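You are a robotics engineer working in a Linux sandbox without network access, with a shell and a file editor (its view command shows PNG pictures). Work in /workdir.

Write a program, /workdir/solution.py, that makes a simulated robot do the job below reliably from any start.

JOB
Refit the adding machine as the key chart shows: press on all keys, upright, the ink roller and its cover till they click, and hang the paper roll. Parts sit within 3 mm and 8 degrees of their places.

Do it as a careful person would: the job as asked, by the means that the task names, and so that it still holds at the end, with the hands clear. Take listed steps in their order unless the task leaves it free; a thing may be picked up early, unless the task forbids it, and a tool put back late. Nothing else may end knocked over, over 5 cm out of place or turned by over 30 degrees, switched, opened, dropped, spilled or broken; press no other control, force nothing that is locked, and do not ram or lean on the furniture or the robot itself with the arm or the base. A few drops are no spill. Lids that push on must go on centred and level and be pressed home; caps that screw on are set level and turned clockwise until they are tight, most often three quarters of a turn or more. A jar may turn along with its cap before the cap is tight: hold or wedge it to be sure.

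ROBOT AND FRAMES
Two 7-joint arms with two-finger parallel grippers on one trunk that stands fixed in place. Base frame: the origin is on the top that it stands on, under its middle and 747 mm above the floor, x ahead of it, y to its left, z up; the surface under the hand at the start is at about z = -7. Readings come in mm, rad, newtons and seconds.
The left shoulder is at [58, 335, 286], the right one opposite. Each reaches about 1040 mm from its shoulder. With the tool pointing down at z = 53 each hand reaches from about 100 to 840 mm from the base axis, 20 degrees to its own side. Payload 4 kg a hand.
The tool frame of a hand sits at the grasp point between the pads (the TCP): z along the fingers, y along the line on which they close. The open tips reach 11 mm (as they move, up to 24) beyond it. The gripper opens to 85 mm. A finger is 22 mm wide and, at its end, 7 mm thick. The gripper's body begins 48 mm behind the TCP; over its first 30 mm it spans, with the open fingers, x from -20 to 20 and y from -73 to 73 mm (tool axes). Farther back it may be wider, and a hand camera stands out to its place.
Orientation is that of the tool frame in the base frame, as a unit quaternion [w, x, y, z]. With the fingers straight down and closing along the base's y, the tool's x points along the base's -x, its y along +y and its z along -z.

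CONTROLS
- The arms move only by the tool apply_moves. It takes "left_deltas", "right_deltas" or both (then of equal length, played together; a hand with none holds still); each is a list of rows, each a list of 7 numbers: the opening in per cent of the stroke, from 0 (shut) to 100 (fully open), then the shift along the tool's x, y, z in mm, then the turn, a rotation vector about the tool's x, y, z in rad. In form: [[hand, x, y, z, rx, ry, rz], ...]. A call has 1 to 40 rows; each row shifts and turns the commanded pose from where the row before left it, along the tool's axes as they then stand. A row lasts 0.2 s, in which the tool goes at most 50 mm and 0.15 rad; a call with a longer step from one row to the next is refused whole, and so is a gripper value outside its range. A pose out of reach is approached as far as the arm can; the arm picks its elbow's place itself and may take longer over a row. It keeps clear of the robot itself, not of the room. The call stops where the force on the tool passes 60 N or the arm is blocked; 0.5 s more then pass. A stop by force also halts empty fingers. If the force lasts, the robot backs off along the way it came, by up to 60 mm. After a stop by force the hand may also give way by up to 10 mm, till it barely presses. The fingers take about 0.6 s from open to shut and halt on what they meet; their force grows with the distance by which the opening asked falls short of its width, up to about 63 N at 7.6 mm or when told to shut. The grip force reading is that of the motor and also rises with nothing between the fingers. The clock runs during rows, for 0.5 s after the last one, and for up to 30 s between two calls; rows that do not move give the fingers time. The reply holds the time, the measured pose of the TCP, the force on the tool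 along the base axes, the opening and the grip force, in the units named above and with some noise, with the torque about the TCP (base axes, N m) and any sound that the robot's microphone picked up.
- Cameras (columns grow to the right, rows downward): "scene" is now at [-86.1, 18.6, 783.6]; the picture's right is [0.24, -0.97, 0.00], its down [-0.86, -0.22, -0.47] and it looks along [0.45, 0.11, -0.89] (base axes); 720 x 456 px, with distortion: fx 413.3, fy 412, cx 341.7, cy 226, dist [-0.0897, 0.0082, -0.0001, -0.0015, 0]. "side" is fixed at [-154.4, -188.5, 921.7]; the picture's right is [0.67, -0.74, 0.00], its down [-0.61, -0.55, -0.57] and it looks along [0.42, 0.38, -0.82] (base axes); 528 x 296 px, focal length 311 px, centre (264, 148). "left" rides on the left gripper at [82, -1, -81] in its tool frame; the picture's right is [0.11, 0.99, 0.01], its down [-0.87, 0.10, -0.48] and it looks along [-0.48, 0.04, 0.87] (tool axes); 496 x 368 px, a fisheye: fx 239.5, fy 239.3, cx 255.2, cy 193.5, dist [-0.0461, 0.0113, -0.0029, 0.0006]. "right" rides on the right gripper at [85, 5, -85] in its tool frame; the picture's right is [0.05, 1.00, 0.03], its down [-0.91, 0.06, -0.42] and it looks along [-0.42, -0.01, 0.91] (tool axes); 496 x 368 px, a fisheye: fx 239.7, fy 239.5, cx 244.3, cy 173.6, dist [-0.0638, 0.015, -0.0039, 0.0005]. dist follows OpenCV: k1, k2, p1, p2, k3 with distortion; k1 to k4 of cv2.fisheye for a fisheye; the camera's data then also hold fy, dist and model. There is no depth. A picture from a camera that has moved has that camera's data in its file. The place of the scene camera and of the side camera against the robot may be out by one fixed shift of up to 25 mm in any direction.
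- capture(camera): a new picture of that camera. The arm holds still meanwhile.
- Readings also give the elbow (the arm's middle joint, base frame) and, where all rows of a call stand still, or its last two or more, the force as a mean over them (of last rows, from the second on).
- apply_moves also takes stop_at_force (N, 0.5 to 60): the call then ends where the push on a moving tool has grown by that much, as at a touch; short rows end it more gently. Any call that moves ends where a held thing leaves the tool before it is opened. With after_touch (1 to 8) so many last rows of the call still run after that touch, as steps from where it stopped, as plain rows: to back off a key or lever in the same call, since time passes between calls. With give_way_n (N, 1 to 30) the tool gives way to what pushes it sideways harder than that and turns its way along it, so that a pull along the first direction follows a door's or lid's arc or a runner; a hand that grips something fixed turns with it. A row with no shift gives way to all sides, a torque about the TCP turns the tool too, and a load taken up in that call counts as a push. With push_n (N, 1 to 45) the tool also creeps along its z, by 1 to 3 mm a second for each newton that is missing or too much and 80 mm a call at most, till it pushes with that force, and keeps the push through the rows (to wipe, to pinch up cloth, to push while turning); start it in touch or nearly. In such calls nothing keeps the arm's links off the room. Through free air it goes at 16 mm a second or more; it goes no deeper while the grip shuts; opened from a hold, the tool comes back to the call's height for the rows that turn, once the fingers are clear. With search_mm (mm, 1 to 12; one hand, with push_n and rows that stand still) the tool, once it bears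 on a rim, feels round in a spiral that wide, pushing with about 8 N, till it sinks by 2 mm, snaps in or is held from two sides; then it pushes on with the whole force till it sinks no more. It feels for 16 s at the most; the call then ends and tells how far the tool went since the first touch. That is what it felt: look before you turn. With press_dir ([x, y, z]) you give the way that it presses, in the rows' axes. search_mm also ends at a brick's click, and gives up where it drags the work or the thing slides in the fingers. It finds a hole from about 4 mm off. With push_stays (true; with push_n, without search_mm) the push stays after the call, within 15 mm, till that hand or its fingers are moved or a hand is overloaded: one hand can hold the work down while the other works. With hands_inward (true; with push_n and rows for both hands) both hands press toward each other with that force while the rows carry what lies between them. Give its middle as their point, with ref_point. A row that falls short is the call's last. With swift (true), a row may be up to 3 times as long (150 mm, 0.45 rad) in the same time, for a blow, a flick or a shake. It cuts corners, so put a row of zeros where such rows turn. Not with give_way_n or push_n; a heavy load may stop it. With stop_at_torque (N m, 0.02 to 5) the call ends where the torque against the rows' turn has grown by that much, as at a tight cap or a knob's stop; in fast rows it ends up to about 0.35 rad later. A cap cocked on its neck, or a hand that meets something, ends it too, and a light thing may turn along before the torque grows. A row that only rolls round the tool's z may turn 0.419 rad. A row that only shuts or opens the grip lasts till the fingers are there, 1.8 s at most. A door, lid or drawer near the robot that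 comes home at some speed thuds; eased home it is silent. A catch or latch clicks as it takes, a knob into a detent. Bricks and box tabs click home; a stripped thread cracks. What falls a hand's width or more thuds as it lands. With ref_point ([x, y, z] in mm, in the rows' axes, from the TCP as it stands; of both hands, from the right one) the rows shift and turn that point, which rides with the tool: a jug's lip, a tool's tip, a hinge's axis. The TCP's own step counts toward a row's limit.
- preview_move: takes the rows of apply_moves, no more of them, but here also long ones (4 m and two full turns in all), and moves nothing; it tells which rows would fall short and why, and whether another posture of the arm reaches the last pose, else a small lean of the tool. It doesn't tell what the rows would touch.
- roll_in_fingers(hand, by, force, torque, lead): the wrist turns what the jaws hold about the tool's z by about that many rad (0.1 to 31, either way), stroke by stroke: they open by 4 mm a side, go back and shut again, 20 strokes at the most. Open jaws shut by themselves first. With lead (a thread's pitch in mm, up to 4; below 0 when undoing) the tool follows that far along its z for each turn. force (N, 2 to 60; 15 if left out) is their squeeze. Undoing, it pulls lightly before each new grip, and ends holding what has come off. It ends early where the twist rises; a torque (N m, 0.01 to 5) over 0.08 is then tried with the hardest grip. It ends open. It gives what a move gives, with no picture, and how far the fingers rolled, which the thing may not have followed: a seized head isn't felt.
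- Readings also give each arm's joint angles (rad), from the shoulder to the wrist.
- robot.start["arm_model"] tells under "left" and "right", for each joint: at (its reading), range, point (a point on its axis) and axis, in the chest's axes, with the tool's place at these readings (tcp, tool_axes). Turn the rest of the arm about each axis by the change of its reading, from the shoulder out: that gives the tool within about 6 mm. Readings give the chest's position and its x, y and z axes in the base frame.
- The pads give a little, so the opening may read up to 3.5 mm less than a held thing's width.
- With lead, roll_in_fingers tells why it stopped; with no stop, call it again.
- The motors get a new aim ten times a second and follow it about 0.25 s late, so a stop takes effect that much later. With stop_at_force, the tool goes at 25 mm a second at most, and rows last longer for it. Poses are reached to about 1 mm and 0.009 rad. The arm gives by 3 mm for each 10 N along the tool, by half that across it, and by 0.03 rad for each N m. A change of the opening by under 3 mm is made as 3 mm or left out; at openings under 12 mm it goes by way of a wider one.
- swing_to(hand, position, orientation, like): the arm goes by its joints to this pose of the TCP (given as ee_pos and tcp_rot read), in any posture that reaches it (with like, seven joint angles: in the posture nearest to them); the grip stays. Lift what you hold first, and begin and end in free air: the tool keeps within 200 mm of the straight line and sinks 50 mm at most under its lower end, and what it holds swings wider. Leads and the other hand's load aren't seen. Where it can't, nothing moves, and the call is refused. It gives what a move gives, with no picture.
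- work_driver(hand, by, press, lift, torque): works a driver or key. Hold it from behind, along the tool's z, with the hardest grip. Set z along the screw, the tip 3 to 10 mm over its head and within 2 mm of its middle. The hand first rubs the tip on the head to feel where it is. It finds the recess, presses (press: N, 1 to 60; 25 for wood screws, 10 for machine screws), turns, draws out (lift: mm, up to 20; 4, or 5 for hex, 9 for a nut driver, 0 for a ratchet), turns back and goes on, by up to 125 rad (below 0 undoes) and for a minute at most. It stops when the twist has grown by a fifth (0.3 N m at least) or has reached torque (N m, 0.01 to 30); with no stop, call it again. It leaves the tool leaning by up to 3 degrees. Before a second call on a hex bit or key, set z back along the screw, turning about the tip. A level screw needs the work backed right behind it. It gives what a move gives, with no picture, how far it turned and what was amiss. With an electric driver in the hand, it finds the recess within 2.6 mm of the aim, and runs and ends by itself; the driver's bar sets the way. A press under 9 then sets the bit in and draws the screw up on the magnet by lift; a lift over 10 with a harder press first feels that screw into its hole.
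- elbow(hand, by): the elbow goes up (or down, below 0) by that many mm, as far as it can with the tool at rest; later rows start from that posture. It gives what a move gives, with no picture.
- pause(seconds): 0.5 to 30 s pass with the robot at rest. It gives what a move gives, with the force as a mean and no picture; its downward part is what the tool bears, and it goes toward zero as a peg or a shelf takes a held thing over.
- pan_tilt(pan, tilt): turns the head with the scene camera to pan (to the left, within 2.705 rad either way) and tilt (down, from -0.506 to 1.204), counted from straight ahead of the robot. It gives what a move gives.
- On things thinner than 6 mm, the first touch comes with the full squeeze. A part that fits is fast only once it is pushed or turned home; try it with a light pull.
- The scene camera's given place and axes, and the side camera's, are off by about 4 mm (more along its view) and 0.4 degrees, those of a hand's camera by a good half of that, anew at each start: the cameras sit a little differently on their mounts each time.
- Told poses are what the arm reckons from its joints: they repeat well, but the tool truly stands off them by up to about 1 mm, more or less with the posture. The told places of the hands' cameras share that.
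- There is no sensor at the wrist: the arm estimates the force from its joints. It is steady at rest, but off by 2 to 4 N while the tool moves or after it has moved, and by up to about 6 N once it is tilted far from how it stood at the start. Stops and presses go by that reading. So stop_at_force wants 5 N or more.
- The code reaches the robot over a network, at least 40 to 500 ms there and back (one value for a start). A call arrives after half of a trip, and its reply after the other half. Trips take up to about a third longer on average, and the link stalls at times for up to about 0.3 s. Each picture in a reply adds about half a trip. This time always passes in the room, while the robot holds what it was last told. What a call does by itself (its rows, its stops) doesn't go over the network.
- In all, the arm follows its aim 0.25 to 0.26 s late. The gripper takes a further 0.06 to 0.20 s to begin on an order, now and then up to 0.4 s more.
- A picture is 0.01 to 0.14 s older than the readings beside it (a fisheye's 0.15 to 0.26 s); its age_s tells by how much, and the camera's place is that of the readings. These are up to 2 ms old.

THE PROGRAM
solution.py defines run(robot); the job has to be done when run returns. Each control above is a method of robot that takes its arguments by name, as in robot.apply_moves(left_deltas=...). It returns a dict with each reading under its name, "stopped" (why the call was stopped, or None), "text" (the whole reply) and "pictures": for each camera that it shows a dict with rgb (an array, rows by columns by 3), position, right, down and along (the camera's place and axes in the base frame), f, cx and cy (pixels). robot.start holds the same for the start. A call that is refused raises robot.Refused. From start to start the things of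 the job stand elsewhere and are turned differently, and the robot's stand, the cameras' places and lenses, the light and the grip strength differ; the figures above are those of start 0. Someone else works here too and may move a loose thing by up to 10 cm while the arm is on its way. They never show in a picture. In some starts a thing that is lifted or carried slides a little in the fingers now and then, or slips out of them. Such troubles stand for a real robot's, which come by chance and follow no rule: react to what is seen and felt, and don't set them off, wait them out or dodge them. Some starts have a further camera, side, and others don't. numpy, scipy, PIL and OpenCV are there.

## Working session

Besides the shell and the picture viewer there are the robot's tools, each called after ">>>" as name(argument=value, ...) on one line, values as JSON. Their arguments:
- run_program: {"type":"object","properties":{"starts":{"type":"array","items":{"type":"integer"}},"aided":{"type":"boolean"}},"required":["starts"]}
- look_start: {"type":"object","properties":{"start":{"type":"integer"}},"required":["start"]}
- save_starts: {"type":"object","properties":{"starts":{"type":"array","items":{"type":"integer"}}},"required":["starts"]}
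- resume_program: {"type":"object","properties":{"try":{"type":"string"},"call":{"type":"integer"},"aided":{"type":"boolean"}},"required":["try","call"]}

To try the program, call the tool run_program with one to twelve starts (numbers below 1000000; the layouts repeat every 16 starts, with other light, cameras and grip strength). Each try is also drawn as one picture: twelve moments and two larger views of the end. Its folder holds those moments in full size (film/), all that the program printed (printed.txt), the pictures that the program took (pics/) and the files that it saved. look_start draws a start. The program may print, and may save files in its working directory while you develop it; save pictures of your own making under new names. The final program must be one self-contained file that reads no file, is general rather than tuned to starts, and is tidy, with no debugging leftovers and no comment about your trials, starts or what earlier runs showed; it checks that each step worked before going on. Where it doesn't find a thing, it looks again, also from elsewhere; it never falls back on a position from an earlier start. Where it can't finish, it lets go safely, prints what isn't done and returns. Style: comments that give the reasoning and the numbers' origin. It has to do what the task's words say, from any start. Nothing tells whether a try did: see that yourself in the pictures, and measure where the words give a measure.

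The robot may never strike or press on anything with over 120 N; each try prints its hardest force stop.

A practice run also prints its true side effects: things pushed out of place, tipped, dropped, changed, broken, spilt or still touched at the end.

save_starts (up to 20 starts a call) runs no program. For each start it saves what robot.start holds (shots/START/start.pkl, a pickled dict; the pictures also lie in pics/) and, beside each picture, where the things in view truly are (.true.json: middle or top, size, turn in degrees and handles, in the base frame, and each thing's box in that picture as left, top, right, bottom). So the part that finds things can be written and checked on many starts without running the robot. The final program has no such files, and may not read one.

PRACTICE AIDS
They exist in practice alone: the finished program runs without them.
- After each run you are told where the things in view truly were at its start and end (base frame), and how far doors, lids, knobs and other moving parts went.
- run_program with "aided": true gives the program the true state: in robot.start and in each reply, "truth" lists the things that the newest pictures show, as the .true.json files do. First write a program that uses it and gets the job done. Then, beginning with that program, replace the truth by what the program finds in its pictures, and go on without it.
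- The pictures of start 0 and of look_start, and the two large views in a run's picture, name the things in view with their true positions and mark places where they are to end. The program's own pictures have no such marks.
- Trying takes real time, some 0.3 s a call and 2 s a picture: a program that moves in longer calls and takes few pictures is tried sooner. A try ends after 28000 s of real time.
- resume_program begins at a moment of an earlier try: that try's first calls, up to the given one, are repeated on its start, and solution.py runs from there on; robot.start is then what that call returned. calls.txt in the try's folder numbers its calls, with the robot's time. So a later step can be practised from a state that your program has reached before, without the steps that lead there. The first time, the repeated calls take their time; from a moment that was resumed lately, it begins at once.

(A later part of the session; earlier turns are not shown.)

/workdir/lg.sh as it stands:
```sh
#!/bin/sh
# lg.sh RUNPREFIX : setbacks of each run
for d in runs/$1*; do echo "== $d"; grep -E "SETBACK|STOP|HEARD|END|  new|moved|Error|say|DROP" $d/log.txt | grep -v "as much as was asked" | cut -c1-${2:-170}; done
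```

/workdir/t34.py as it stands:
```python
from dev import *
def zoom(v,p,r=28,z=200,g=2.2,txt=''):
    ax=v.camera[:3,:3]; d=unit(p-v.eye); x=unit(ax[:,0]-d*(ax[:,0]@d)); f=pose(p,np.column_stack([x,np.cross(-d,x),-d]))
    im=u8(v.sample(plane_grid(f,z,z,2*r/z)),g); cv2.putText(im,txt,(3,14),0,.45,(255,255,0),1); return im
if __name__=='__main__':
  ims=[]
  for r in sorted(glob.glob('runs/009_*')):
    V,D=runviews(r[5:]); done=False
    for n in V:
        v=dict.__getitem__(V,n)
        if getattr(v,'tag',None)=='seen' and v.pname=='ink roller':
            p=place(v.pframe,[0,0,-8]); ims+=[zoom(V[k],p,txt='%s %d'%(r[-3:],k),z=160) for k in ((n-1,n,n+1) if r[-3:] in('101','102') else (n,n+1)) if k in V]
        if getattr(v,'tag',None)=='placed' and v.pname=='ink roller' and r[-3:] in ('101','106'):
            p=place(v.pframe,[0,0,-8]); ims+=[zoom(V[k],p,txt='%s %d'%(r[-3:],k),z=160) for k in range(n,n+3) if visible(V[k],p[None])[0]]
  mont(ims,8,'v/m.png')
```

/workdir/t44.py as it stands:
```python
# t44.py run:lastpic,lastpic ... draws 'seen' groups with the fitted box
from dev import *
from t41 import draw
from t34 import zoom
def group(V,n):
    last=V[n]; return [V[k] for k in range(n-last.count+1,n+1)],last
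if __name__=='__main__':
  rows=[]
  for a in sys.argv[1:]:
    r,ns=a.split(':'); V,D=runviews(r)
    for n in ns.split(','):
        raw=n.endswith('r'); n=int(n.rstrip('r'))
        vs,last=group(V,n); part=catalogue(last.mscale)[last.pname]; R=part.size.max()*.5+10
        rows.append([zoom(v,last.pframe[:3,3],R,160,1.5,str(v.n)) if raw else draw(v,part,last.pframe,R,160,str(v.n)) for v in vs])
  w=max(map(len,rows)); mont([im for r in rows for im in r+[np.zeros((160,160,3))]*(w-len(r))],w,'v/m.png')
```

>>> run_program(starts=[112,113,114,115,116,117,118,119,120,121,122,123], aided=true)

```text
start 112: the program ran to its end; ended at 2238 s after 1386 calls; force stops 0; side effects: none; picture: runs/015_start112/film.png
truly, at the start (base frame, mm): adding machine middle [323.0, 135.0, 34.0], turned -141.0 degrees; paper roll middle [419.0, -117.0, 24.0], turned 82.0 degrees; seven keycap middle [381.0, 437.0, 9.0], turned 175.0 degrees; eight keycap middle [166.0, 446.0, 0.0], turned -132.0 degrees; nine keycap middle [282.0, 348.0, 9.0], turned -67.0 degrees; divide keycap middle [295.0, 423.0, 9.0], turned -65.0 degrees; clear keycap middle [182.0, 372.0, 0.0], turned -63.0 degrees; four keycap middle [232.0, 440.0, 0.0], turned 97.0 degrees; five keycap middle [162.0, -116.0, 0.0], turned -4.0 degrees; six keycap middle [360.0, 379.0, 9.0], turned 167.0 degrees; times keycap middle [230.0, -216.0, 8.0], turned 133.0 degrees; minus keycap middle [356.0, 479.0, 9.0], turned -160.0 degrees; one keycap middle [228.0, 379.0, 0.0], turned -23.0 degrees; two keycap middle [148.0, -175.0, 0.0], turned 46.0 degrees; three keycap middle [470.0, 349.0, 9.0], turned -22.0 degrees; plus keycap middle [501.0, 497.0, 9.0], turned 141.0 degrees
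truly, at the end (base frame, mm): adding machine middle [323.0, 135.0, 34.0], turned -141.0 degrees; paper roll middle [401.0, 41.0, 62.0], turned 40.0 degrees; seven keycap middle [338.0, 196.0, 32.0], turned -140.0 degrees; eight keycap middle [318.0, 180.0, 32.0], turned -141.0 degrees; nine keycap middle [299.0, 165.0, 32.0], turned -141.0 degrees; divide keycap middle [279.0, 149.0, 32.0], turned -141.0 degrees; clear keycap middle [260.0, 133.0, 32.0], turned -141.0 degrees; four keycap middle [322.0, 216.0, 32.0], turned -141.0 degrees; five keycap middle [302.0, 200.0, 32.0], turned -141.0 degrees; six keycap middle [283.0, 184.0, 32.0], turned -141.0 degrees; times keycap middle [264.0, 168.0, 32.0], turned -141.0 degrees; minus keycap middle [244.0, 152.0, 32.0], turned -141.0 degrees; one keycap middle [306.0, 235.0, 32.0], turned -141.0 degrees; two keycap middle [287.0, 219.0, 32.0], turned -141.0 degrees; three keycap middle [267.0, 203.0, 32.0], turned -140.0 degrees; plus keycap middle [240.0, 197.0, 32.0], turned -141.0 degrees
All parts are fitted.

start 113: the program ran to its end; ended at 1834 s after 1151 calls; force stops 0; side effects: none; picture: runs/015_start113/film.png
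truly, at the start (base frame, mm): adding machine middle [389.0, 101.0, 33.0], turned 163.0 degrees; paper roll middle [395.0, -188.0, 24.0], turned 87.0 degrees; seven keycap middle [377.0, 430.0, 9.0], turned 48.0 degrees; eight keycap middle [427.0, 378.0, 9.0], turned 112.0 degrees; nine keycap middle [269.0, 357.0, 9.0], turned 107.0 degrees; divide keycap middle [181.0, 292.0, 1.0], turned -15.0 degrees; clear keycap middle [431.0, 423.0, 9.0], turned -5.0 degrees; four keycap middle [211.0, 481.0, 1.0], turned -116.0 degrees; five keycap middle [165.0, -137.0, 1.0], turned -145.0 degrees; six keycap middle [252.0, 336.0, 6.0], turned -146.0 degrees; times keycap middle [204.0, 438.0, 1.0], turned -26.0 degrees; minus keycap middle [167.0, -234.0, 1.0], turned 144.0 degrees; one keycap middle [315.0, 382.0, 9.0], turned 135.0 degrees; two keycap middle [146.0, -177.0, 1.0], turned -66.0 degrees; three keycap middle [316.0, 448.0, 9.0], turned 18.0 degrees; plus keycap middle [278.0, -120.0, 9.0], turned 162.0 degrees
truly, at the end (base frame, mm): adding machine middle [389.0, 101.0, 33.0], turned 163.0 degrees; paper roll middle [355.0, -11.0, 61.0], turned 162.0 degrees; seven keycap middle [446.0, 122.0, 32.0], turned 163.0 degrees; eight keycap middle [423.0, 129.0, 32.0], turned 163.0 degrees; nine keycap middle [400.0, 136.0, 32.0], turned 163.0 degrees; divide keycap middle [377.0, 143.0, 32.0], turned 164.0 degrees; clear keycap middle [355.0, 150.0, 32.0], turned 162.0 degrees; four keycap middle [453.0, 145.0, 32.0], turned 162.0 degrees; five keycap middle [430.0, 152.0, 32.0], turned 163.0 degrees; six keycap middle [407.0, 159.0, 32.0], turned 162.0 degrees; times keycap middle [385.0, 166.0, 32.0], turned 162.0 degrees; minus keycap middle [362.0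, 173.0, 32.0], turned 163.0 degrees; one keycap middle [460.0, 168.0, 32.0], turned 162.0 degrees; two keycap middle [438.0, 175.0, 32.0], turned 163.0 degrees; three keycap middle [415.0, 182.0, 32.0], turned 163.0 degrees; plus keycap middle [395.0, 200.0, 32.0], turned 163.0 degrees
All parts are fitted.

start 114: the program ran to its end; ended at 1901 s after 1302 calls; force stops 0; side effects: none; picture: runs/015_start114/film.png
truly, at the start (base frame, mm): adding machine middle [365.0, 98.0, 31.0], turned -91.0 degrees; paper roll middle [434.0, -232.0, 22.0], turned 90.0 degrees; seven keycap middle [308.0, -343.0, 7.0], turned 11.0 degrees; eight keycap middle [463.0, 240.0, 8.0], turned 157.0 degrees; nine keycap middle [316.0, 348.0, 8.0], turned -172.0 degrees; divide keycap middle [156.0, 410.0, 0.0], turned 69.0 degrees; clear keycap middle [161.0, 269.0, 0.0], turned 102.0 degrees; four keycap middle [331.0, 307.0, 8.0], turned -146.0 degrees; five keycap middle [205.0, -193.0, 0.0], turned -162.0 degrees; six keycap middle [211.0, 279.0, 0.0], turned 46.0 degrees; times keycap middle [196.0, 338.0, 0.0], turned 33.0 degrees; minus keycap middle [174.0, -243.0, 0.0], turned -98.0 degrees; one keycap middle [152.0, 318.0, 0.0], turned -146.0 degrees; two keycap middle [281.0, 270.0, 8.0], turned -180.0 degrees; three keycap middle [258.0, 467.0, 6.0], turned 48.0 degrees; plus keycap middle [327.0, -203.0, 7.0], turned -177.0 degrees
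truly, at the end (base frame, mm): adding machine middle [364.0, 99.0, 31.0], turned -90.0 degrees; paper roll middle [478.0, 96.0, 58.0], turned -91.0 degrees; seven keycap middle [329.0, 145.0, 30.0], turned -91.0 degrees; eight keycap middle [329.0, 122.0, 30.0], turned -90.0 degrees; nine keycap middle [329.0, 99.0, 30.0], turned -91.0 degrees; divide keycap middle [328.0, 76.0, 30.0], turned -90.0 degrees; clear keycap middle [328.0, 52.0, 30.0], turned -91.0 degrees; four keycap middle [306.0, 146.0, 30.0], turned -90.0 degrees; five keycap middle [306.0, 122.0, 30.0], turned -90.0 degrees; six keycap middle [305.0, 99.0, 30.0], turned -91.0 degrees; times keycap middle [305.0, 76.0, 30.0], turned -91.0 degrees; minus keycap middle [305.0, 53.0, 30.0], turned -90.0 degrees; one keycap middle [282.0, 146.0, 30.0], turned -94.0 degrees; two keycap middle [282.0, 123.0, 30.0], turned -90.0 degrees; three keycap middle [282.0, 99.0, 30.0], turned -91.0 degrees; plus keycap middle [270.0, 76.0, 30.0], turned -92.0 degrees
All parts are fitted.

start 115: the program ran to its end; ended at 2038 s after 1289 calls; force stops 0; side effects: none; picture: runs/015_start115/film.png
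truly, at the start (base frame, mm): adding machine middle [336.0, 84.0, 39.0], turned -117.0 degrees; paper roll middle [346.0, -245.0, 29.0], turned 77.0 degrees; seven keycap middle [358.0, 385.0, 12.0], turned 98.0 degrees; eight keycap middle [205.0, 403.0, 4.0], turned 95.0 degrees; nine keycap middle [223.0, 332.0, 4.0], turned -130.0 degrees; divide keycap middle [446.0, 223.0, 12.0], turned -177.0 degrees; clear keycap middle [250.0, 415.0, 4.0], turned -107.0 degrees; four keycap middle [305.0, 357.0, 12.0], turned -94.0 degrees; five keycap middle [127.0, -276.0, 10.0], turned 53.0 degrees; six keycap middle [190.0, 251.0, 4.0], turned -10.0 degrees; times keycap middle [296.0, 330.0, 12.0], turned 6.0 degrees; minus keycap middle [118.0, -229.0, 4.0], turned -102.0 degrees; one keycap middle [272.0, 261.0, 12.0], turned 151.0 degrees; two keycap middle [118.0, -188.0, 4.0], turned -93.0 degrees; three keycap middle [514.0, 390.0, 12.0], turned -127.0 degrees; plus keycap middle [469.0, 357.0, 12.0], turned 164.0 degrees
truly, at the end (base frame, mm): adding machine middle [336.0, 84.0, 39.0], turned -117.0 degrees; paper roll middle [448.0, 26.0, 69.0], turned -117.0 degrees; seven keycap middle [324.0, 148.0, 37.0], turned -117.0 degrees; eight keycap middle [312.0, 125.0, 37.0], turned -117.0 degrees; nine keycap middle [300.0, 102.0, 37.0], turned -117.0 degrees; divide keycap middle [288.0, 79.0, 37.0], turned -117.0 degrees; clear keycap middle [277.0, 56.0, 37.0], turned -117.0 degrees; four keycap middle [301.0, 160.0, 37.0], turned -117.0 degrees; five keycap middle [289.0, 137.0, 37.0], turned -117.0 degrees; six keycap middle [277.0, 114.0, 37.0], turned -117.0 degrees; times keycap middle [265.0, 91.0, 37.0], turned -117.0 degrees; minus keycap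 middle [254.0, 68.0, 37.0], turned -117.0 degrees; one keycap middle [277.0, 172.0, 37.0], turned -117.0 degrees; two keycap middle [266.0, 149.0, 37.0], turned -117.0 degrees; three keycap middle [254.0, 126.0, 37.0], turned -117.0 degrees; plus keycap middle [231.0, 108.0, 37.0], turned -117.0 degrees
All parts are fitted.

start 116: the program ran to its end; ended at 2108 s after 1248 calls; force stops 0; side effects: none; picture: runs/015_start116/film.png
truly, at the start (base frame, mm): adding machine middle [315.0, 102.0, 42.0], turned -74.0 degrees; paper roll middle [411.0, -204.0, 32.0], turned 85.0 degrees; seven keycap middle [216.0, 477.0, 15.0], turned -172.0 degrees; eight keycap middle [141.0, 310.0, 7.0], turned -150.0 degrees; nine keycap middle [165.0, 423.0, 7.0], turned -146.0 degrees; divide keycap middle [292.0, 298.0, 15.0], turned 28.0 degrees; clear keycap middle [184.0, 371.0, 7.0], turned -85.0 degrees; four keycap middle [432.0, 394.0, 15.0], turned -50.0 degrees; five keycap middle [170.0, -323.0, 7.0], turned -169.0 degrees; six keycap middle [262.0, 430.0, 15.0], turned -139.0 degrees; times keycap middle [284.0, -234.0, 16.0], turned 59.0 degrees; minus keycap middle [180.0, -213.0, 7.0], turned 150.0 degrees; one keycap middle [314.0, 441.0, 15.0], turned -120.0 degrees; two keycap middle [240.0, 293.0, 15.0], turned -138.0 degrees; three keycap middle [419.0, 327.0, 15.0], turned -100.0 degrees; plus keycap middle [355.0, 307.0, 15.0], turned -97.0 degrees
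truly, at the end (base frame, mm): adding machine middle [315.0, 103.0, 42.0], turned -74.0 degrees; paper roll middle [435.0, 137.0, 72.0], turned -74.0 degrees; seven keycap middle [263.0, 141.0, 40.0], turned -75.0 degrees; eight keycap middle [270.0, 117.0, 40.0], turned -74.0 degrees; nine keycap middle [277.0, 92.0, 40.0], turned -75.0 degrees; divide keycap middle [284.0, 67.0, 40.0], turned -76.0 degrees; clear keycap middle [290.0, 42.0, 40.0], turned -75.0 degrees; four keycap middle [238.0, 134.0, 40.0], turned -75.0 degrees; five keycap middle [245.0, 110.0, 40.0], turned -74.0 degrees; six keycap middle [252.0, 85.0, 40.0], turned -76.0 degrees; times keycap middle [259.0, 60.0, 40.0], turned -74.0 degrees; minus keycap middle [266.0, 36.0, 40.0], turned -74.0 degrees; one keycap middle [213.0, 127.0, 40.0], turned -75.0 degrees; two keycap middle [220.0, 103.0, 40.0], turned -75.0 degrees; three keycap middle [227.0, 78.0, 40.0], turned -76.0 degrees; plus keycap middle [222.0, 50.0, 40.0], turned -75.0 degrees
All parts are fitted.

start 117: the program ran to its end; ended at 2715 s after 1729 calls; force stops 0; side effects: none; picture: runs/015_start117/film.png
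truly, at the start (base frame, mm): adding machine middle [311.0, 122.0, 39.0], turned -89.0 degrees; paper roll middle [412.0, -205.0, 30.0], turned -90.0 degrees; seven keycap middle [287.0, 388.0, 13.0], turned 176.0 degrees; eight keycap middle [105.0, 398.0, 5.0], turned 167.0 degrees; nine keycap middle [284.0, 437.0, 13.0], turned -139.0 degrees; divide keycap middle [286.0, -227.0, 13.0], turned -83.0 degrees; clear keycap middle [418.0, 427.0, 13.0], turned -19.0 degrees; four keycap middle [204.0, 456.0, 13.0], turned 141.0 degrees; five keycap middle [229.0, 373.0, 13.0], turned -67.0 degrees; six keycap middle [117.0, 273.0, 5.0], turned 2.0 degrees; times keycap middle [332.0, 423.0, 13.0], turned 93.0 degrees; minus keycap middle [289.0, 336.0, 13.0], turned 8.0 degrees; one keycap middle [234.0, 425.0, 13.0], turned -126.0 degrees; two keycap middle [151.0, -251.0, 5.0], turned -2.0 degrees; three keycap middle [249.0, -263.0, 13.0], turned 83.0 degrees; plus keycap middle [214.0, -159.0, 13.0], turned 66.0 degrees
truly, at the end (base frame, mm): adding machine middle [311.0, 122.0, 39.0], turned -89.0 degrees; paper roll middle [436.0, 123.0, 69.0], turned 91.0 degrees; seven keycap middle [271.0, 172.0, 38.0], turned -89.0 degrees; eight keycap middle [271.0, 147.0, 38.0], turned -89.0 degrees; nine keycap middle [272.0, 121.0, 38.0], turned -89.0 degrees; divide keycap middle [272.0, 96.0, 38.0], turned -89.0 degrees; clear keycap middle [272.0, 70.0, 38.0], turned -89.0 degrees; four keycap middle [245.0, 172.0, 38.0], turned -89.0 degrees; five keycap middle [246.0, 147.0, 38.0], turned -87.0 degrees; six keycap middle [246.0, 121.0, 38.0], turned -89.0 degrees; times keycap middle [246.0, 96.0, 38.0], turned -89.0 degrees; minus keycap middle [247.0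, 70.0, 38.0], turned -89.0 degrees; one keycap middle [220.0, 172.0, 38.0], turned -89.0 degrees; two keycap middle [220.0, 146.0, 38.0], turned -89.0 degrees; three keycap middle [221.0, 121.0, 38.0], turned -90.0 degrees; plus keycap middle [208.0, 95.0, 38.0], turned -89.0 degrees
All parts are fitted.

start 118: the program ran to its end; ended at 2056 s after 1321 calls; force stops 0; side effects: none; picture: runs/015_start118/film.png
truly, at the start (base frame, mm): adding machine middle [332.0, 93.0, 34.0], turned -91.0 degrees; paper roll middle [430.0, -182.0, 24.0], turned 85.0 degrees; seven keycap middle [406.0, 267.0, 1.0], turned -178.0 degrees; eight keycap middle [158.0, 322.0, 1.0], turned 149.0 degrees; nine keycap middle [201.0, 291.0, 1.0], turned 149.0 degrees; divide keycap middle [195.0, 410.0, 1.0], turned 127.0 degrees; clear keycap middle [241.0, 266.0, 5.0], turned 98.0 degrees; four keycap middle [184.0, 366.0, 1.0], turned -88.0 degrees; five keycap middle [169.0, -184.0, 1.0], turned -143.0 degrees; six keycap middle [336.0, -159.0, 9.0], turned 148.0 degrees; times keycap middle [268.0, -295.0, 9.0], turned -128.0 degrees; minus keycap middle [338.0, 381.0, 9.0], turned -69.0 degrees; one keycap middle [164.0, 274.0, 1.0], turned 94.0 degrees; two keycap middle [310.0, 416.0, 9.0], turned -140.0 degrees; three keycap middle [445.0, 384.0, 9.0], turned -144.0 degrees; plus keycap middle [361.0, -232.0, 9.0], turned -20.0 degrees
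truly, at the end (base frame, mm): adding machine middle [331.0, 93.0, 34.0], turned -91.0 degrees; paper roll middle [450.0, 91.0, 62.0], turned -91.0 degrees; seven keycap middle [294.0, 142.0, 32.0], turned -91.0 degrees; eight keycap middle [294.0, 118.0, 32.0], turned -91.0 degrees; nine keycap middle [294.0, 94.0, 32.0], turned -90.0 degrees; divide keycap middle [293.0, 69.0, 32.0], turned -91.0 degrees; clear keycap middle [293.0, 45.0, 32.0], turned -91.0 degrees; four keycap middle [270.0, 143.0, 32.0], turned -91.0 degrees; five keycap middle [270.0, 118.0, 32.0], turned -91.0 degrees; six keycap middle [269.0, 94.0, 32.0], turned -91.0 degrees; times keycap middle [269.0, 70.0, 32.0], turned -91.0 degrees; minus keycap middle [269.0, 45.0, 32.0], turned -91.0 degrees; one keycap middle [246.0, 143.0, 32.0], turned -91.0 degrees; two keycap middle [245.0, 119.0, 32.0], turned -91.0 degrees; three keycap middle [245.0, 94.0, 32.0], turned -91.0 degrees; plus keycap middle [233.0, 70.0, 32.0], turned -91.0 degrees
All parts are fitted.

start 119: the program ran to its end; ended at 2642 s after 1494 calls; force stops 0; side effects: none; picture: runs/015_start119/film.png
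truly, at the start (base frame, mm): adding machine middle [337.0, 155.0, 33.0], turned -96.0 degrees; paper roll middle [425.0, -193.0, 24.0], turned 91.0 degrees; seven keycap middle [291.0, 363.0, 7.0], turned -50.0 degrees; eight keycap middle [403.0, 308.0, 7.0], turned -107.0 degrees; nine keycap middle [215.0, 280.0, -1.0], turned -31.0 degrees; divide keycap middle [312.0, 306.0, 7.0], turned 13.0 degrees; clear keycap middle [140.0, 376.0, -1.0], turned 131.0 degrees; four keycap middle [165.0, 286.0, -1.0], turned 133.0 degrees; five keycap middle [190.0, -197.0, -1.0], turned 27.0 degrees; six keycap middle [322.0, 416.0, 7.0], turned 57.0 degrees; times keycap middle [192.0, 345.0, -1.0], turned -64.0 degrees; minus keycap middle [238.0, -260.0, 7.0], turned -29.0 degrees; one keycap middle [238.0, 406.0, 7.0], turned -35.0 degrees; two keycap middle [181.0, -255.0, -1.0], turned 71.0 degrees; three keycap middle [323.0, 495.0, -1.0], turned -125.0 degrees; plus keycap middle [314.0, -314.0, 7.0], turned 168.0 degrees
truly, at the end (base frame, mm): adding machine middle [337.0, 155.0, 33.0], turned -96.0 degrees; paper roll middle [425.0, -193.0, 24.0], turned 91.0 degrees; seven keycap middle [303.0, 210.0, 32.0], turned -96.0 degrees; eight keycap middle [300.0, 185.0, 32.0], turned -96.0 degrees; nine keycap middle [297.0, 159.0, 32.0], turned -96.0 degrees; divide keycap middle [294.0, 133.0, 32.0], turned -96.0 degrees; clear keycap middle [291.0, 108.0, 32.0], turned -97.0 degrees; four keycap middle [277.0, 213.0, 32.0], turned -97.0 degrees; five keycap middle [274.0, 187.0, 32.0], turned -95.0 degrees; six keycap middle [271.0, 162.0, 32.0], turned -96.0 degrees; times keycap middle [269.0, 136.0, 32.0], turned -96.0 degrees; minus keycap middle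 [266.0, 110.0, 32.0], turned -97.0 degrees; one keycap middle [251.0, 216.0, 32.0], turned -96.0 degrees; two keycap middle [249.0, 190.0, 32.0], turned -95.0 degrees; three keycap middle [246.0, 165.0, 32.0], turned -96.0 degrees; plus keycap middle [230.0, 140.0, 32.0], turned -96.0 degrees
Not fitted: 4, ink roller, cover, paper roll.

start 120: the program ran to its end; ended at 1828 s after 1264 calls; force stops 0; side effects: none; picture: runs/015_start120/film.png
truly, at the start (base frame, mm): adding machine middle [332.0, 45.0, 41.0], turned -112.0 degrees; paper roll middle [362.0, -332.0, 31.0], turned 77.0 degrees; seven keycap middle [172.0, -281.0, 14.0], turned 157.0 degrees; eight keycap middle [165.0, -358.0, 14.0], turned 14.0 degrees; nine keycap middle [383.0, 342.0, 14.0], turned -139.0 degrees; divide keycap middle [185.0, 223.0, 6.0], turned 43.0 degrees; clear keycap middle [235.0, 404.0, 6.0], turned 87.0 degrees; four keycap middle [421.0, 201.0, 14.0], turned -81.0 degrees; five keycap middle [342.0, 372.0, 14.0], turned -30.0 degrees; six keycap middle [371.0, 245.0, 14.0], turned 59.0 degrees; times keycap middle [265.0, 290.0, 6.0], turned 50.0 degrees; minus keycap middle [327.0, 328.0, 14.0], turned -144.0 degrees; one keycap middle [194.0, 269.0, 6.0], turned 135.0 degrees; two keycap middle [125.0, -246.0, 6.0], turned -137.0 degrees; three keycap middle [446.0, 351.0, 14.0], turned -52.0 degrees; plus keycap middle [488.0, 246.0, 14.0], turned -138.0 degrees
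truly, at the end (base frame, mm): adding machine middle [332.0, 45.0, 41.0], turned -112.0 degrees; paper roll middle [451.0, -2.0, 72.0], turned -112.0 degrees; seven keycap middle [314.0, 110.0, 40.0], turned -112.0 degrees; eight keycap middle [304.0, 85.0, 40.0], turned -112.0 degrees; nine keycap middle [294.0, 60.0, 40.0], turned -112.0 degrees; divide keycap middle [284.0, 36.0, 40.0], turned -112.0 degrees; clear keycap middle [275.0, 11.0, 40.0], turned -112.0 degrees; four keycap middle [289.0, 119.0, 40.0], turned -112.0 degrees; five keycap middle [279.0, 95.0, 40.0], turned -112.0 degrees; six keycap middle [270.0, 70.0, 40.0], turned -112.0 degrees; times keycap middle [260.0, 46.0, 40.0], turned -112.0 degrees; minus keycap middle [250.0, 21.0, 40.0], turned -112.0 degrees; one keycap middle [265.0, 129.0, 40.0], turned -112.0 degrees; two keycap middle [255.0, 105.0, 40.0], turned -112.0 degrees; three keycap middle [245.0, 80.0, 40.0], turned -111.0 degrees; plus keycap middle [223.0, 60.0, 40.0], turned -113.0 degrees
All parts are fitted.

start 121: the program ran to its end; ended at 2442 s after 1294 calls; force stops 1, the hardest at 65 N; side effects: none; picture: runs/015_start121/film.png
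truly, at the start (base frame, mm): adding machine middle [261.0, 178.0, 33.0], turned -17.0 degrees; paper roll middle [428.0, -104.0, 24.0], turned 90.0 degrees; seven keycap middle [349.0, 459.0, 7.0], turned -18.0 degrees; eight keycap middle [309.0, 472.0, 7.0], turned 63.0 degrees; nine keycap middle [252.0, 467.0, 7.0], turned 175.0 degrees; divide keycap middle [199.0, 387.0, 0.0], turned -144.0 degrees; clear keycap middle [137.0, 400.0, 0.0], turned 16.0 degrees; four keycap middle [123.0, 520.0, 0.0], turned 104.0 degrees; five keycap middle [178.0, -182.0, 0.0], turned -135.0 degrees; six keycap middle [279.0, 389.0, 7.0], turned -57.0 degrees; times keycap middle [176.0, 493.0, 0.0], turned -178.0 degrees; minus keycap middle [180.0, -138.0, 0.0], turned -36.0 degrees; one keycap middle [134.0, 360.0, 0.0], turned 26.0 degrees; two keycap middle [224.0, -171.0, 4.0], turned 105.0 degrees; three keycap middle [429.0, 372.0, 7.0], turned 106.0 degrees; plus keycap middle [326.0, -61.0, 8.0], turned -149.0 degrees
truly, at the end (base frame, mm): adding machine middle [260.0, 181.0, 33.0], turned -18.0 degrees; paper roll middle [297.0, 297.0, 62.0], turned 163.0 degrees; seven keycap middle [201.0, 160.0, 32.0], turned -18.0 degrees; eight keycap middle [225.0, 152.0, 32.0], turned -17.0 degrees; nine keycap middle [248.0, 145.0, 32.0], turned -18.0 degrees; divide keycap middle [272.0, 137.0, 32.0], turned -18.0 degrees; clear keycap middle [296.0, 130.0, 32.0], turned -18.0 degrees; four keycap middle [193.0, 136.0, 32.0], turned -18.0 degrees; five keycap middle [217.0, 129.0, 32.0], turned -18.0 degrees; six keycap middle [241.0, 121.0, 32.0], turned -18.0 degrees; times keycap middle [265.0, 113.0, 32.0], turned -18.0 degrees; minus keycap middle [288.0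, 106.0, 32.0], turned -21.0 degrees; one keycap middle [186.0, 112.0, 32.0], turned -17.0 degrees; two keycap middle [210.0, 105.0, 32.0], turned -18.0 degrees; three keycap middle [233.0, 97.0, 32.0], turned -18.0 degrees; plus keycap middle [253.0, 78.0, 32.0], turned -18.0 degrees
All parts are fitted.

start 122: the program ran to its end; ended at 2549 s after 1412 calls; force stops 1, the hardest at 64 N; side effects: none; picture: runs/015_start122/film.png
truly, at the start (base frame, mm): adding machine middle [429.0, 154.0, 33.0], turned -180.0 degrees; paper roll middle [454.0, -126.0, 24.0], turned 85.0 degrees; seven keycap middle [396.0, 365.0, 9.0], turned -179.0 degrees; eight keycap middle [200.0, 539.0, 1.0], turned -41.0 degrees; nine keycap middle [248.0, 473.0, 9.0], turned 90.0 degrees; divide keycap middle [159.0, 330.0, 1.0], turned 165.0 degrees; clear keycap middle [188.0, 489.0, 1.0], turned 122.0 degrees; four keycap middle [407.0, 433.0, 9.0], turned 163.0 degrees; five keycap middle [288.0, -225.0, 9.0], turned 154.0 degrees; six keycap middle [256.0, 370.0, 9.0], turned 4.0 degrees; times keycap middle [191.0, 396.0, 1.0], turned 112.0 degrees; minus keycap middle [315.0, 433.0, 9.0], turned 10.0 degrees; one keycap middle [321.0, -155.0, 9.0], turned 102.0 degrees; two keycap middle [192.0, -163.0, 1.0], turned 109.0 degrees; three keycap middle [290.0, 513.0, 9.0], turned 78.0 degrees; plus keycap middle [330.0, -59.0, 9.0], turned -27.0 degrees
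truly, at the end (base frame, mm): adding machine middle [429.0, 154.0, 33.0], turned -180.0 degrees; paper roll middle [430.0, 39.0, 60.0], turned -180.0 degrees; seven keycap middle [477.0, 191.0, 31.0], turned -180.0 degrees; eight keycap middle [453.0, 191.0, 31.0], turned 180.0 degrees; nine keycap middle [429.0, 191.0, 31.0], turned -179.0 degrees; divide keycap middle [405.0, 191.0, 31.0], turned -180.0 degrees; clear keycap middle [382.0, 191.0, 31.0], turned 180.0 degrees; four keycap middle [477.0, 215.0, 31.0], turned -180.0 degrees; five keycap middle [453.0, 215.0, 31.0], turned -180.0 degrees; six keycap middle [429.0, 215.0, 31.0], turned -179.0 degrees; times keycap middle [405.0, 214.0, 31.0], turned -180.0 degrees; minus keycap middle [381.0, 214.0, 31.0], turned -180.0 degrees; one keycap middle [476.0, 239.0, 31.0], turned 180.0 degrees; two keycap middle [453.0, 239.0, 31.0], turned -180.0 degrees; three keycap middle [429.0, 238.0, 31.0], turned 178.0 degrees; plus keycap middle [405.0, 250.0, 31.0], turned -180.0 degrees
All parts are fitted.

start 123: the program ran to its end; ended at 2484 s after 1285 calls; force stops 0; side effects: none; picture: runs/015_start123/film.png
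truly, at the start (base frame, mm): adding machine middle [339.0, 136.0, 33.0], turned -80.0 degrees; paper roll middle [409.0, -180.0, 24.0], turned 92.0 degrees; seven keycap middle [254.0, 478.0, 7.0], turned -2.0 degrees; eight keycap middle [275.0, -188.0, 7.0], turned -172.0 degrees; nine keycap middle [331.0, 360.0, 7.0], turned -42.0 degrees; divide keycap middle [154.0, 386.0, -1.0], turned 124.0 degrees; clear keycap middle [198.0, 433.0, -1.0], turned -67.0 degrees; four keycap middle [105.0, 428.0, -1.0], turned 83.0 degrees; five keycap middle [178.0, -243.0, -1.0], turned 123.0 degrees; six keycap middle [199.0, 473.0, -1.0], turned -97.0 degrees; times keycap middle [140.0, 295.0, -1.0], turned -58.0 degrees; minus keycap middle [172.0, -172.0, -1.0], turned 98.0 degrees; one keycap middle [184.0, 325.0, -1.0], turned -90.0 degrees; two keycap middle [292.0, 289.0, 7.0], turned 152.0 degrees; three keycap middle [421.0, 443.0, 7.0], turned -76.0 degrees; plus keycap middle [222.0, -149.0, 7.0], turned 71.0 degrees
truly, at the end (base frame, mm): adding machine middle [340.0, 137.0, 33.0], turned -80.0 degrees; paper roll middle [462.0, 158.0, 63.0], turned -81.0 degrees; seven keycap middle [293.0, 181.0, 32.0], turned -81.0 degrees; eight keycap middle [297.0, 156.0, 32.0], turned -80.0 degrees; nine keycap middle [301.0, 131.0, 32.0], turned -81.0 degrees; divide keycap middle [305.0, 106.0, 32.0], turned -82.0 degrees; clear keycap middle [310.0, 81.0, 32.0], turned -81.0 degrees; four keycap middle [268.0, 177.0, 32.0], turned -80.0 degrees; five keycap middle [272.0, 152.0, 32.0], turned -80.0 degrees; six keycap middle [276.0, 127.0, 32.0], turned -80.0 degrees; times keycap middle [280.0, 102.0, 32.0], turned -81.0 degrees; minus keycap middle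 [285.0, 77.0, 32.0], turned -81.0 degrees; one keycap middle [243.0, 173.0, 32.0], turned -81.0 degrees; two keycap middle [247.0, 148.0, 32.0], turned -80.0 degrees; three keycap middle [251.0, 122.0, 32.0], turned -81.0 degrees; plus keycap middle [243.0, 95.0, 32.0], turned -81.0 degrees
All parts are fitted.
```

```bash
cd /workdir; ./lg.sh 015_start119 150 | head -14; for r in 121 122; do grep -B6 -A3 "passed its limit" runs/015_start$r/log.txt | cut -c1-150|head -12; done
```

```text
== runs/015_start119
101 c55 p14    say One look was left out: the right hand finds no place to look from.
1499 c868 p136 SETBACK the 4 did not click home [276.9 211.9  65.1] 0.00 
1506 c873 p137   new [('9', 0.49, 277, 213, 39)]
1539 c895 p142 SETBACK the 9 did not show clearly [293.7 170.8 102.7] 84.80 
1549 c898 p143   new [('9', 0.5, 326, 83, 39), ('9', 0.5, 278, 214, 39)]
2010 c1172 p181 SETBACK the 9 is not where it was seen [319.7 148.9  89.7] 85.20 
2016 c1175 p182   new []
2021 c1178 p183   new []
2034 c1183 p184   new []
2045 c1187 p185 SETBACK the point is not where it was seen [485.8 177.3  68.2] 85.20 
2095 c1215 p190 SETBACK the 4 did not show clearly [293.3 169.7 102.9] 85.20 
2108 c1219 p192 machine moved [0.77 0.39 0.04] 0.02
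2167 c1250 p202 machine moved [-0.65 -0.12 -0.06] 0.18
2283 c1221 p192 seen cover 0.48 1.00 [277.35 236.45  59.34] -17.71 tilt 0.80
2295 c1223 p192    swing [0.234, 0.073, 0.026, 1.806, 0.0, 1.264, -1.815] [-0.049, -0.112, 0.405, 1.88, 0.044, 1.367, 0.74] None
2308 c1229 p192   press 15 True [ 0.69  0.17 -1.41] 0
2310 c1230 p192   press 28 True [ 0.19  0.27 -1.41] 0
2313 c1231 p192   press 40 True [ 0.09  0.17 -1.41] 0
2316 c1232 p192   press 50 True [ 0.29 -0.03 -1.51] 0
2319 c1233 p192    STOP stopped in row 11 (left hand): the force on the tool passed its limit at 65 N (the readings are from after the stop); the comm
2319 c1233 p192   press 57 True [-0.11  0.07 -1.51] 0
2365 c1258 p197   confirmed 0.56 0.95
2365 c1258 p197 seen paper roll 0.88 1.00 [ 428.2  -104.31   30.81] 89.35 tilt 0.13
2106 c1179 p188   confirmed 1.04 1.00
2106 c1179 p188 seen 5 0.47 1.00 [452.28 215.06  36.82] -179.81 tilt 0.15
2124 c1184 p188   press 15 True [ 0.35 -0.12 -1.89] 0
2126 c1185 p188   press 28 True [ 0.45 -0.12 -1.99] 0
2129 c1186 p188   press 40 True [ 0.25 -0.42 -1.99] 0
2133 c1187 p188   press 50 True [-0.25 -0.62 -2.19] 0
2136 c1188 p188    STOP stopped in row 15 (left hand): the force on the tool passed its limit at 64 N (the readings are from after the stop); the comm
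2136 c1188 p188   press 57 True [ 0.05 -1.12 -2.19] 0
2140 c1191 p189   track 0.75 [ 0.48 -0.14 -0.71] 0.17
2140 c1191 p189   review point 0.99 True
```

```bash
cd /workdir && grep -h -B9 "did not click home" runs/015_*/log.txt | grep -E "landed|press|SETBACK" | cut -c1-120; cat runs/015_*/log.txt | grep -E "SETBACK|HEARD|STOP" | cut -d' ' -f4- | sed -E 's/\[.*//; s/the (ink roller|paper roll|[0-9]|point|plus|minus|times|divide|equals|clear|cover) /the X /' | cut -c1-90 | sort | uniq -c | sort -rn; cat runs/015_*/log.txt | grep " press " | tr -d '[]' | awk '{k=$5" "$10; n[k]++; if(!(k in lo)||$9<lo[k])lo[k]=$9; if(!(k in hi)||$9>hi[k])hi[k]=$9} END{for(k in n) print k,n[k],lo[k],hi[k]}' | sort
```

```text
1483 c860 p136   landed 4 True [ 0.41  0.05 -1.29] [-1.4  2.9  0.9] 0 19.60
1492 c865 p136   press 15 True [0.46 0.43 0.47] 0
1494 c866 p136   press 28 True [0.66 0.13 0.47] 0
1498 c867 p136   press 40 False [ 0.56  0.53 -0.93] 1
1499 c868 p136 SETBACK the 4 did not click home [276.9 211.9  65.1] 0.00 
2220 c1189 p186   landed cover True [ 0.23  0.32 -0.81] [-2.  -0.6  1.5] 0 48.70
2229 c1194 p186   press 15 True [-0.01  0.47 -0.31] 0
2233 c1195 p186   press 28 True [-0.11  0.57 -0.31] 0
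2236 c1196 p186   press 40 False [ 0.19  0.77 -2.01] 1
2237 c1197 p186 SETBACK the cover did not click home [278.3 235.1  93.6] 0.00 
1581 c903 p141   landed plus False [ 0.09 -0.08  3.9 ] [-0.5  0.1  2.1] 0 18.00
1591 c908 p141   press 15 True [ 0.2   0.71 -0.17] 0
1594 c909 p141   press 28 False [ 0.4   0.81 -0.57] 0
1595 c910 p141 SETBACK the plus did not click home [404.7 249.6  70.2] 0.00 
1645 c940 p147   landed 1 False [0.25 0.07 4.18] [ 0.6 -1.6  1.5] 0 18.00
1655 c945 p147   press 15 True [ 0.14  0.87 -0.38] 0
1657 c946 p147   press 28 False [ 0.14  0.87 -0.78] 0
1659 c947 p147 SETBACK the 1 did not click home [475.4 238.9  71. ] 0.00 
1981 c1115 p175   landed 5 False [-0.46  0.09  3.33] [0.5 1.5 4. ] 0 18.00
1990 c1120 p175   press 15 True [-0.15  0.18 -0.29] 0
1993 c1121 p175   press 28 False [-0.05  0.38 -1.59] 1
1994 c1122 p175 SETBACK the 5 did not click home [451.2 214.9  70.5] 0.00 
     15 SETBACK there is no room yet to grip the X 
     11 SETBACK the X is not where it was seen 
      8 SETBACK the right hand finds no place to look from 
      7 SETBACK the X did not show clearly 
      5 SETBACK the X has been moved 
      5 SETBACK the X did not click home 
      5    HEARD thud
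      2 SETBACK the X slid in the fingers 
      2 SETBACK stopped in row 4 (right hand): the held thing left the tool; the commanded pose is
      2    STOP stopped in row 4 (right hand): the held thing left the tool; the commanded pose is
      1 SETBACK the X was not seen from two sides 
      1 SETBACK stopped in row 7 (left hand): the held thing left the tool; the commanded pose is 
      1 SETBACK stopped in row 6 (right hand): the held thing left the tool; the commanded pose is
      1 SETBACK stopped in row 6 (left hand): the held thing left the tool; the commanded pose is 
      1 SETBACK stopped in row 3 (right hand): the held thing left the tool; the commanded pose is
      1    STOP stopped in row 7 (left hand): the held thing left the tool; the commanded pose is 
      1    STOP stopped in row 6 (right hand): the held thing left the tool; the commanded pose is
      1    STOP stopped in row 6 (left hand): the held thing left the tool; the commanded pose is 
      1    STOP stopped in row 3 (right hand): the held thing left the tool; the commanded pose is
      1    STOP stopped in row 15 (left hand): the force on the tool passed its limit at 64 N (the
      1    STOP stopped in row 11 (left hand): the force on the tool passed its limit at 65 N (the
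15 0 88 -1.89 1.07
15 1 142 -2.25 0.27
28 0 42 -1.99 0.97
28 1 46 -2.11 -0.15
40 0 4 -1.99 0.1
40 1 36 -2.38 -0.24
50 0 2 -2.19 -1.51
50 1 2 -1.2 -0.9
57 0 2 -2.19 -1.51
```

```bash
cd /workdir && grep " press " runs/015_start122/log.txt | tr -d '[]' | awk '{printf "%s:%s%s %s %s; ",$1,$5,substr($6,1,1),$9,$10}'; echo; awk '$1>=1506 && $1<=1540' runs/015_start119/log.txt | cut -c1-170; python t44.py 015_start119:142,190; grep -h "no place to look from \[" runs/015_*/log.txt | head -3 | cut -c1-120; grep "no room yet" runs/015_*/log.txt | cut -c15-130
```

```text
317:15T -0.03 0; 320:28T -0.13 0; 323:40T -1.33 1; 422:15T -0.32 0; 425:28T -0.32 0; 428:40T -1.22 1; 495:15T 0.29 0; 497:28T 0.29 0; 500:40T -1.01 1; 607:15T -0.1 0; 609:28T -1.4 1; 669:15T -0.42 0; 672:28T -1.42 1; 729:15T -0.07 0; 732:28T -0.07 0; 735:40T -1.27 1; 834:15T -0.31 0; 836:28T -0.21 0; 839:40T -1.41 1; 893:15T -0.34 0; 895:28T -1.44 1; 965:15T 0.1 0; 967:28T 0.1 0; 970:40T -1.1 1; 1060:15T -0. 0; 1062:28T -0. 0; 1065:40T -0. 0; 1069:50T -1.2 1; 1133:15T -0.39 0; 1136:28T -0.39 0; 1139:40T -1.59 1; 1246:15T -0. 0; 1249:28T -0.1 0; 1252:40T -1.4 1; 1403:15T -0.23 0; 1406:28T -0.93 1; 1510:15T 0.13 0; 1512:28T 0.13 0; 1515:40T -1.07 1; 1591:15T -0.17 0; 1594:28F -0.57 0; 1655:15T -0.38 0; 1657:28F -0.78 0; 1813:15T -1.28 0; 1815:28T -1.28 0; 1819:40T -2.38 1; 1877:15T -1.08 0; 1880:28T -2.08 1; 1990:15T -0.29 0; 1993:28F -1.59 1; 2124:15T -1.89 0; 2126:28T -1.99 0; 2129:40T -1.99 0; 2133:50T -2.19 0; 2136:57T -2.19 0; 2354:15T -1.2 1; 2444:15T 0.06 0; 2447:28T -1.34 1; 
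1506 c873 p137   new [('9', 0.49, 277, 213, 39)]
1539 c895 p142   ways [(1.54, '4', -0.0, -0.0, 1.0), (0.02, '2', 0.0, 0.0, -1.0), (0.02, '2', 0.0, 0.0, -1.0), (-0.14, '9', -0.0, -0.0, 1.0)]
1539 c895 p142   confirmed 0.26 1.00
1539 c895 p142 seen 4 0.49 0.53 [276.9  213.34  48.9 ] -97.09 tilt 1.01
1539 c895 p142 SETBACK the 9 did not show clearly [293.7 170.8 102.7] 84.80 
1373 c965 p150 SETBACK the right hand finds no place to look from [330.1 145.   87. ] 0.00 
1375 c966 p150 SETBACK the right hand finds no place to look from [330.1 145.1 134.6] 85.20 
1423 c996 p156 SETBACK the right hand finds no place to look from [ 508.4 -151.5   85.4] 85.20 
115/log.txt:1492 c964 p154 SETBACK there is no room yet to grip the 5 [ 114.5 -235.1   96.8] 84.70 
117/log.txt:696 c424 p75 SETBACK there is no room yet to grip the 8 [195.6 407.   91.1] 84.80 
117/log.txt:1131 c707 p117 SETBACK there is no room yet to grip the 8 [195.6 408.7  90.8] 85.20 
117/log.txt:1693 c1074 p169 SETBACK there is no room yet to grip the 8 [195.1 408.6  90.3] 85.20 
117/log.txt:1705 c1089 p172 SETBACK there is no room yet to grip the 8 [195.8 407.4  90.3] 85.20 
117/log.txt:1716 c1102 p175 SETBACK there is no room yet to grip the 8 [195.1 408.3  89.4] 85.20 
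117/log.txt:1866 c1189 p198 SETBACK there is no room yet to grip the 8 [195.5 408.4  91.2] 85.20 
117/log.txt:1886 c1205 p201 SETBACK there is no room yet to grip the 8 [195.1 408.   90.3] 85.20 
117/log.txt:1894 c1216 p203 SETBACK there is no room yet to grip the 8 [128.4 430.6  92. ] 85.20 
117/log.txt:1903 c1226 p205 SETBACK there is no room yet to grip the 8 [128.7 431.7  91.8] 85.20 
117/log.txt:1916 c1239 p208 SETBACK there is no room yet to grip the 8 [195.8 408.   89.5] 85.20 
117/log.txt:2101 c1352 p238 SETBACK there is no room yet to grip the 8 [195.4 407.9  91. ] 85.20 
117/log.txt:2109 c1361 p240 SETBACK there is no room yet to grip the 8 [129.2 430.6  91.7] 85.20 
117/log.txt:2120 c1374 p243 SETBACK there is no room yet to grip the 8 [195.6 407.9  89.8] 85.20 
117/log.txt:2132 c1387 p246 SETBACK there is no room yet to grip the 8 [195.4 408.3  89.8] 85.20 
```

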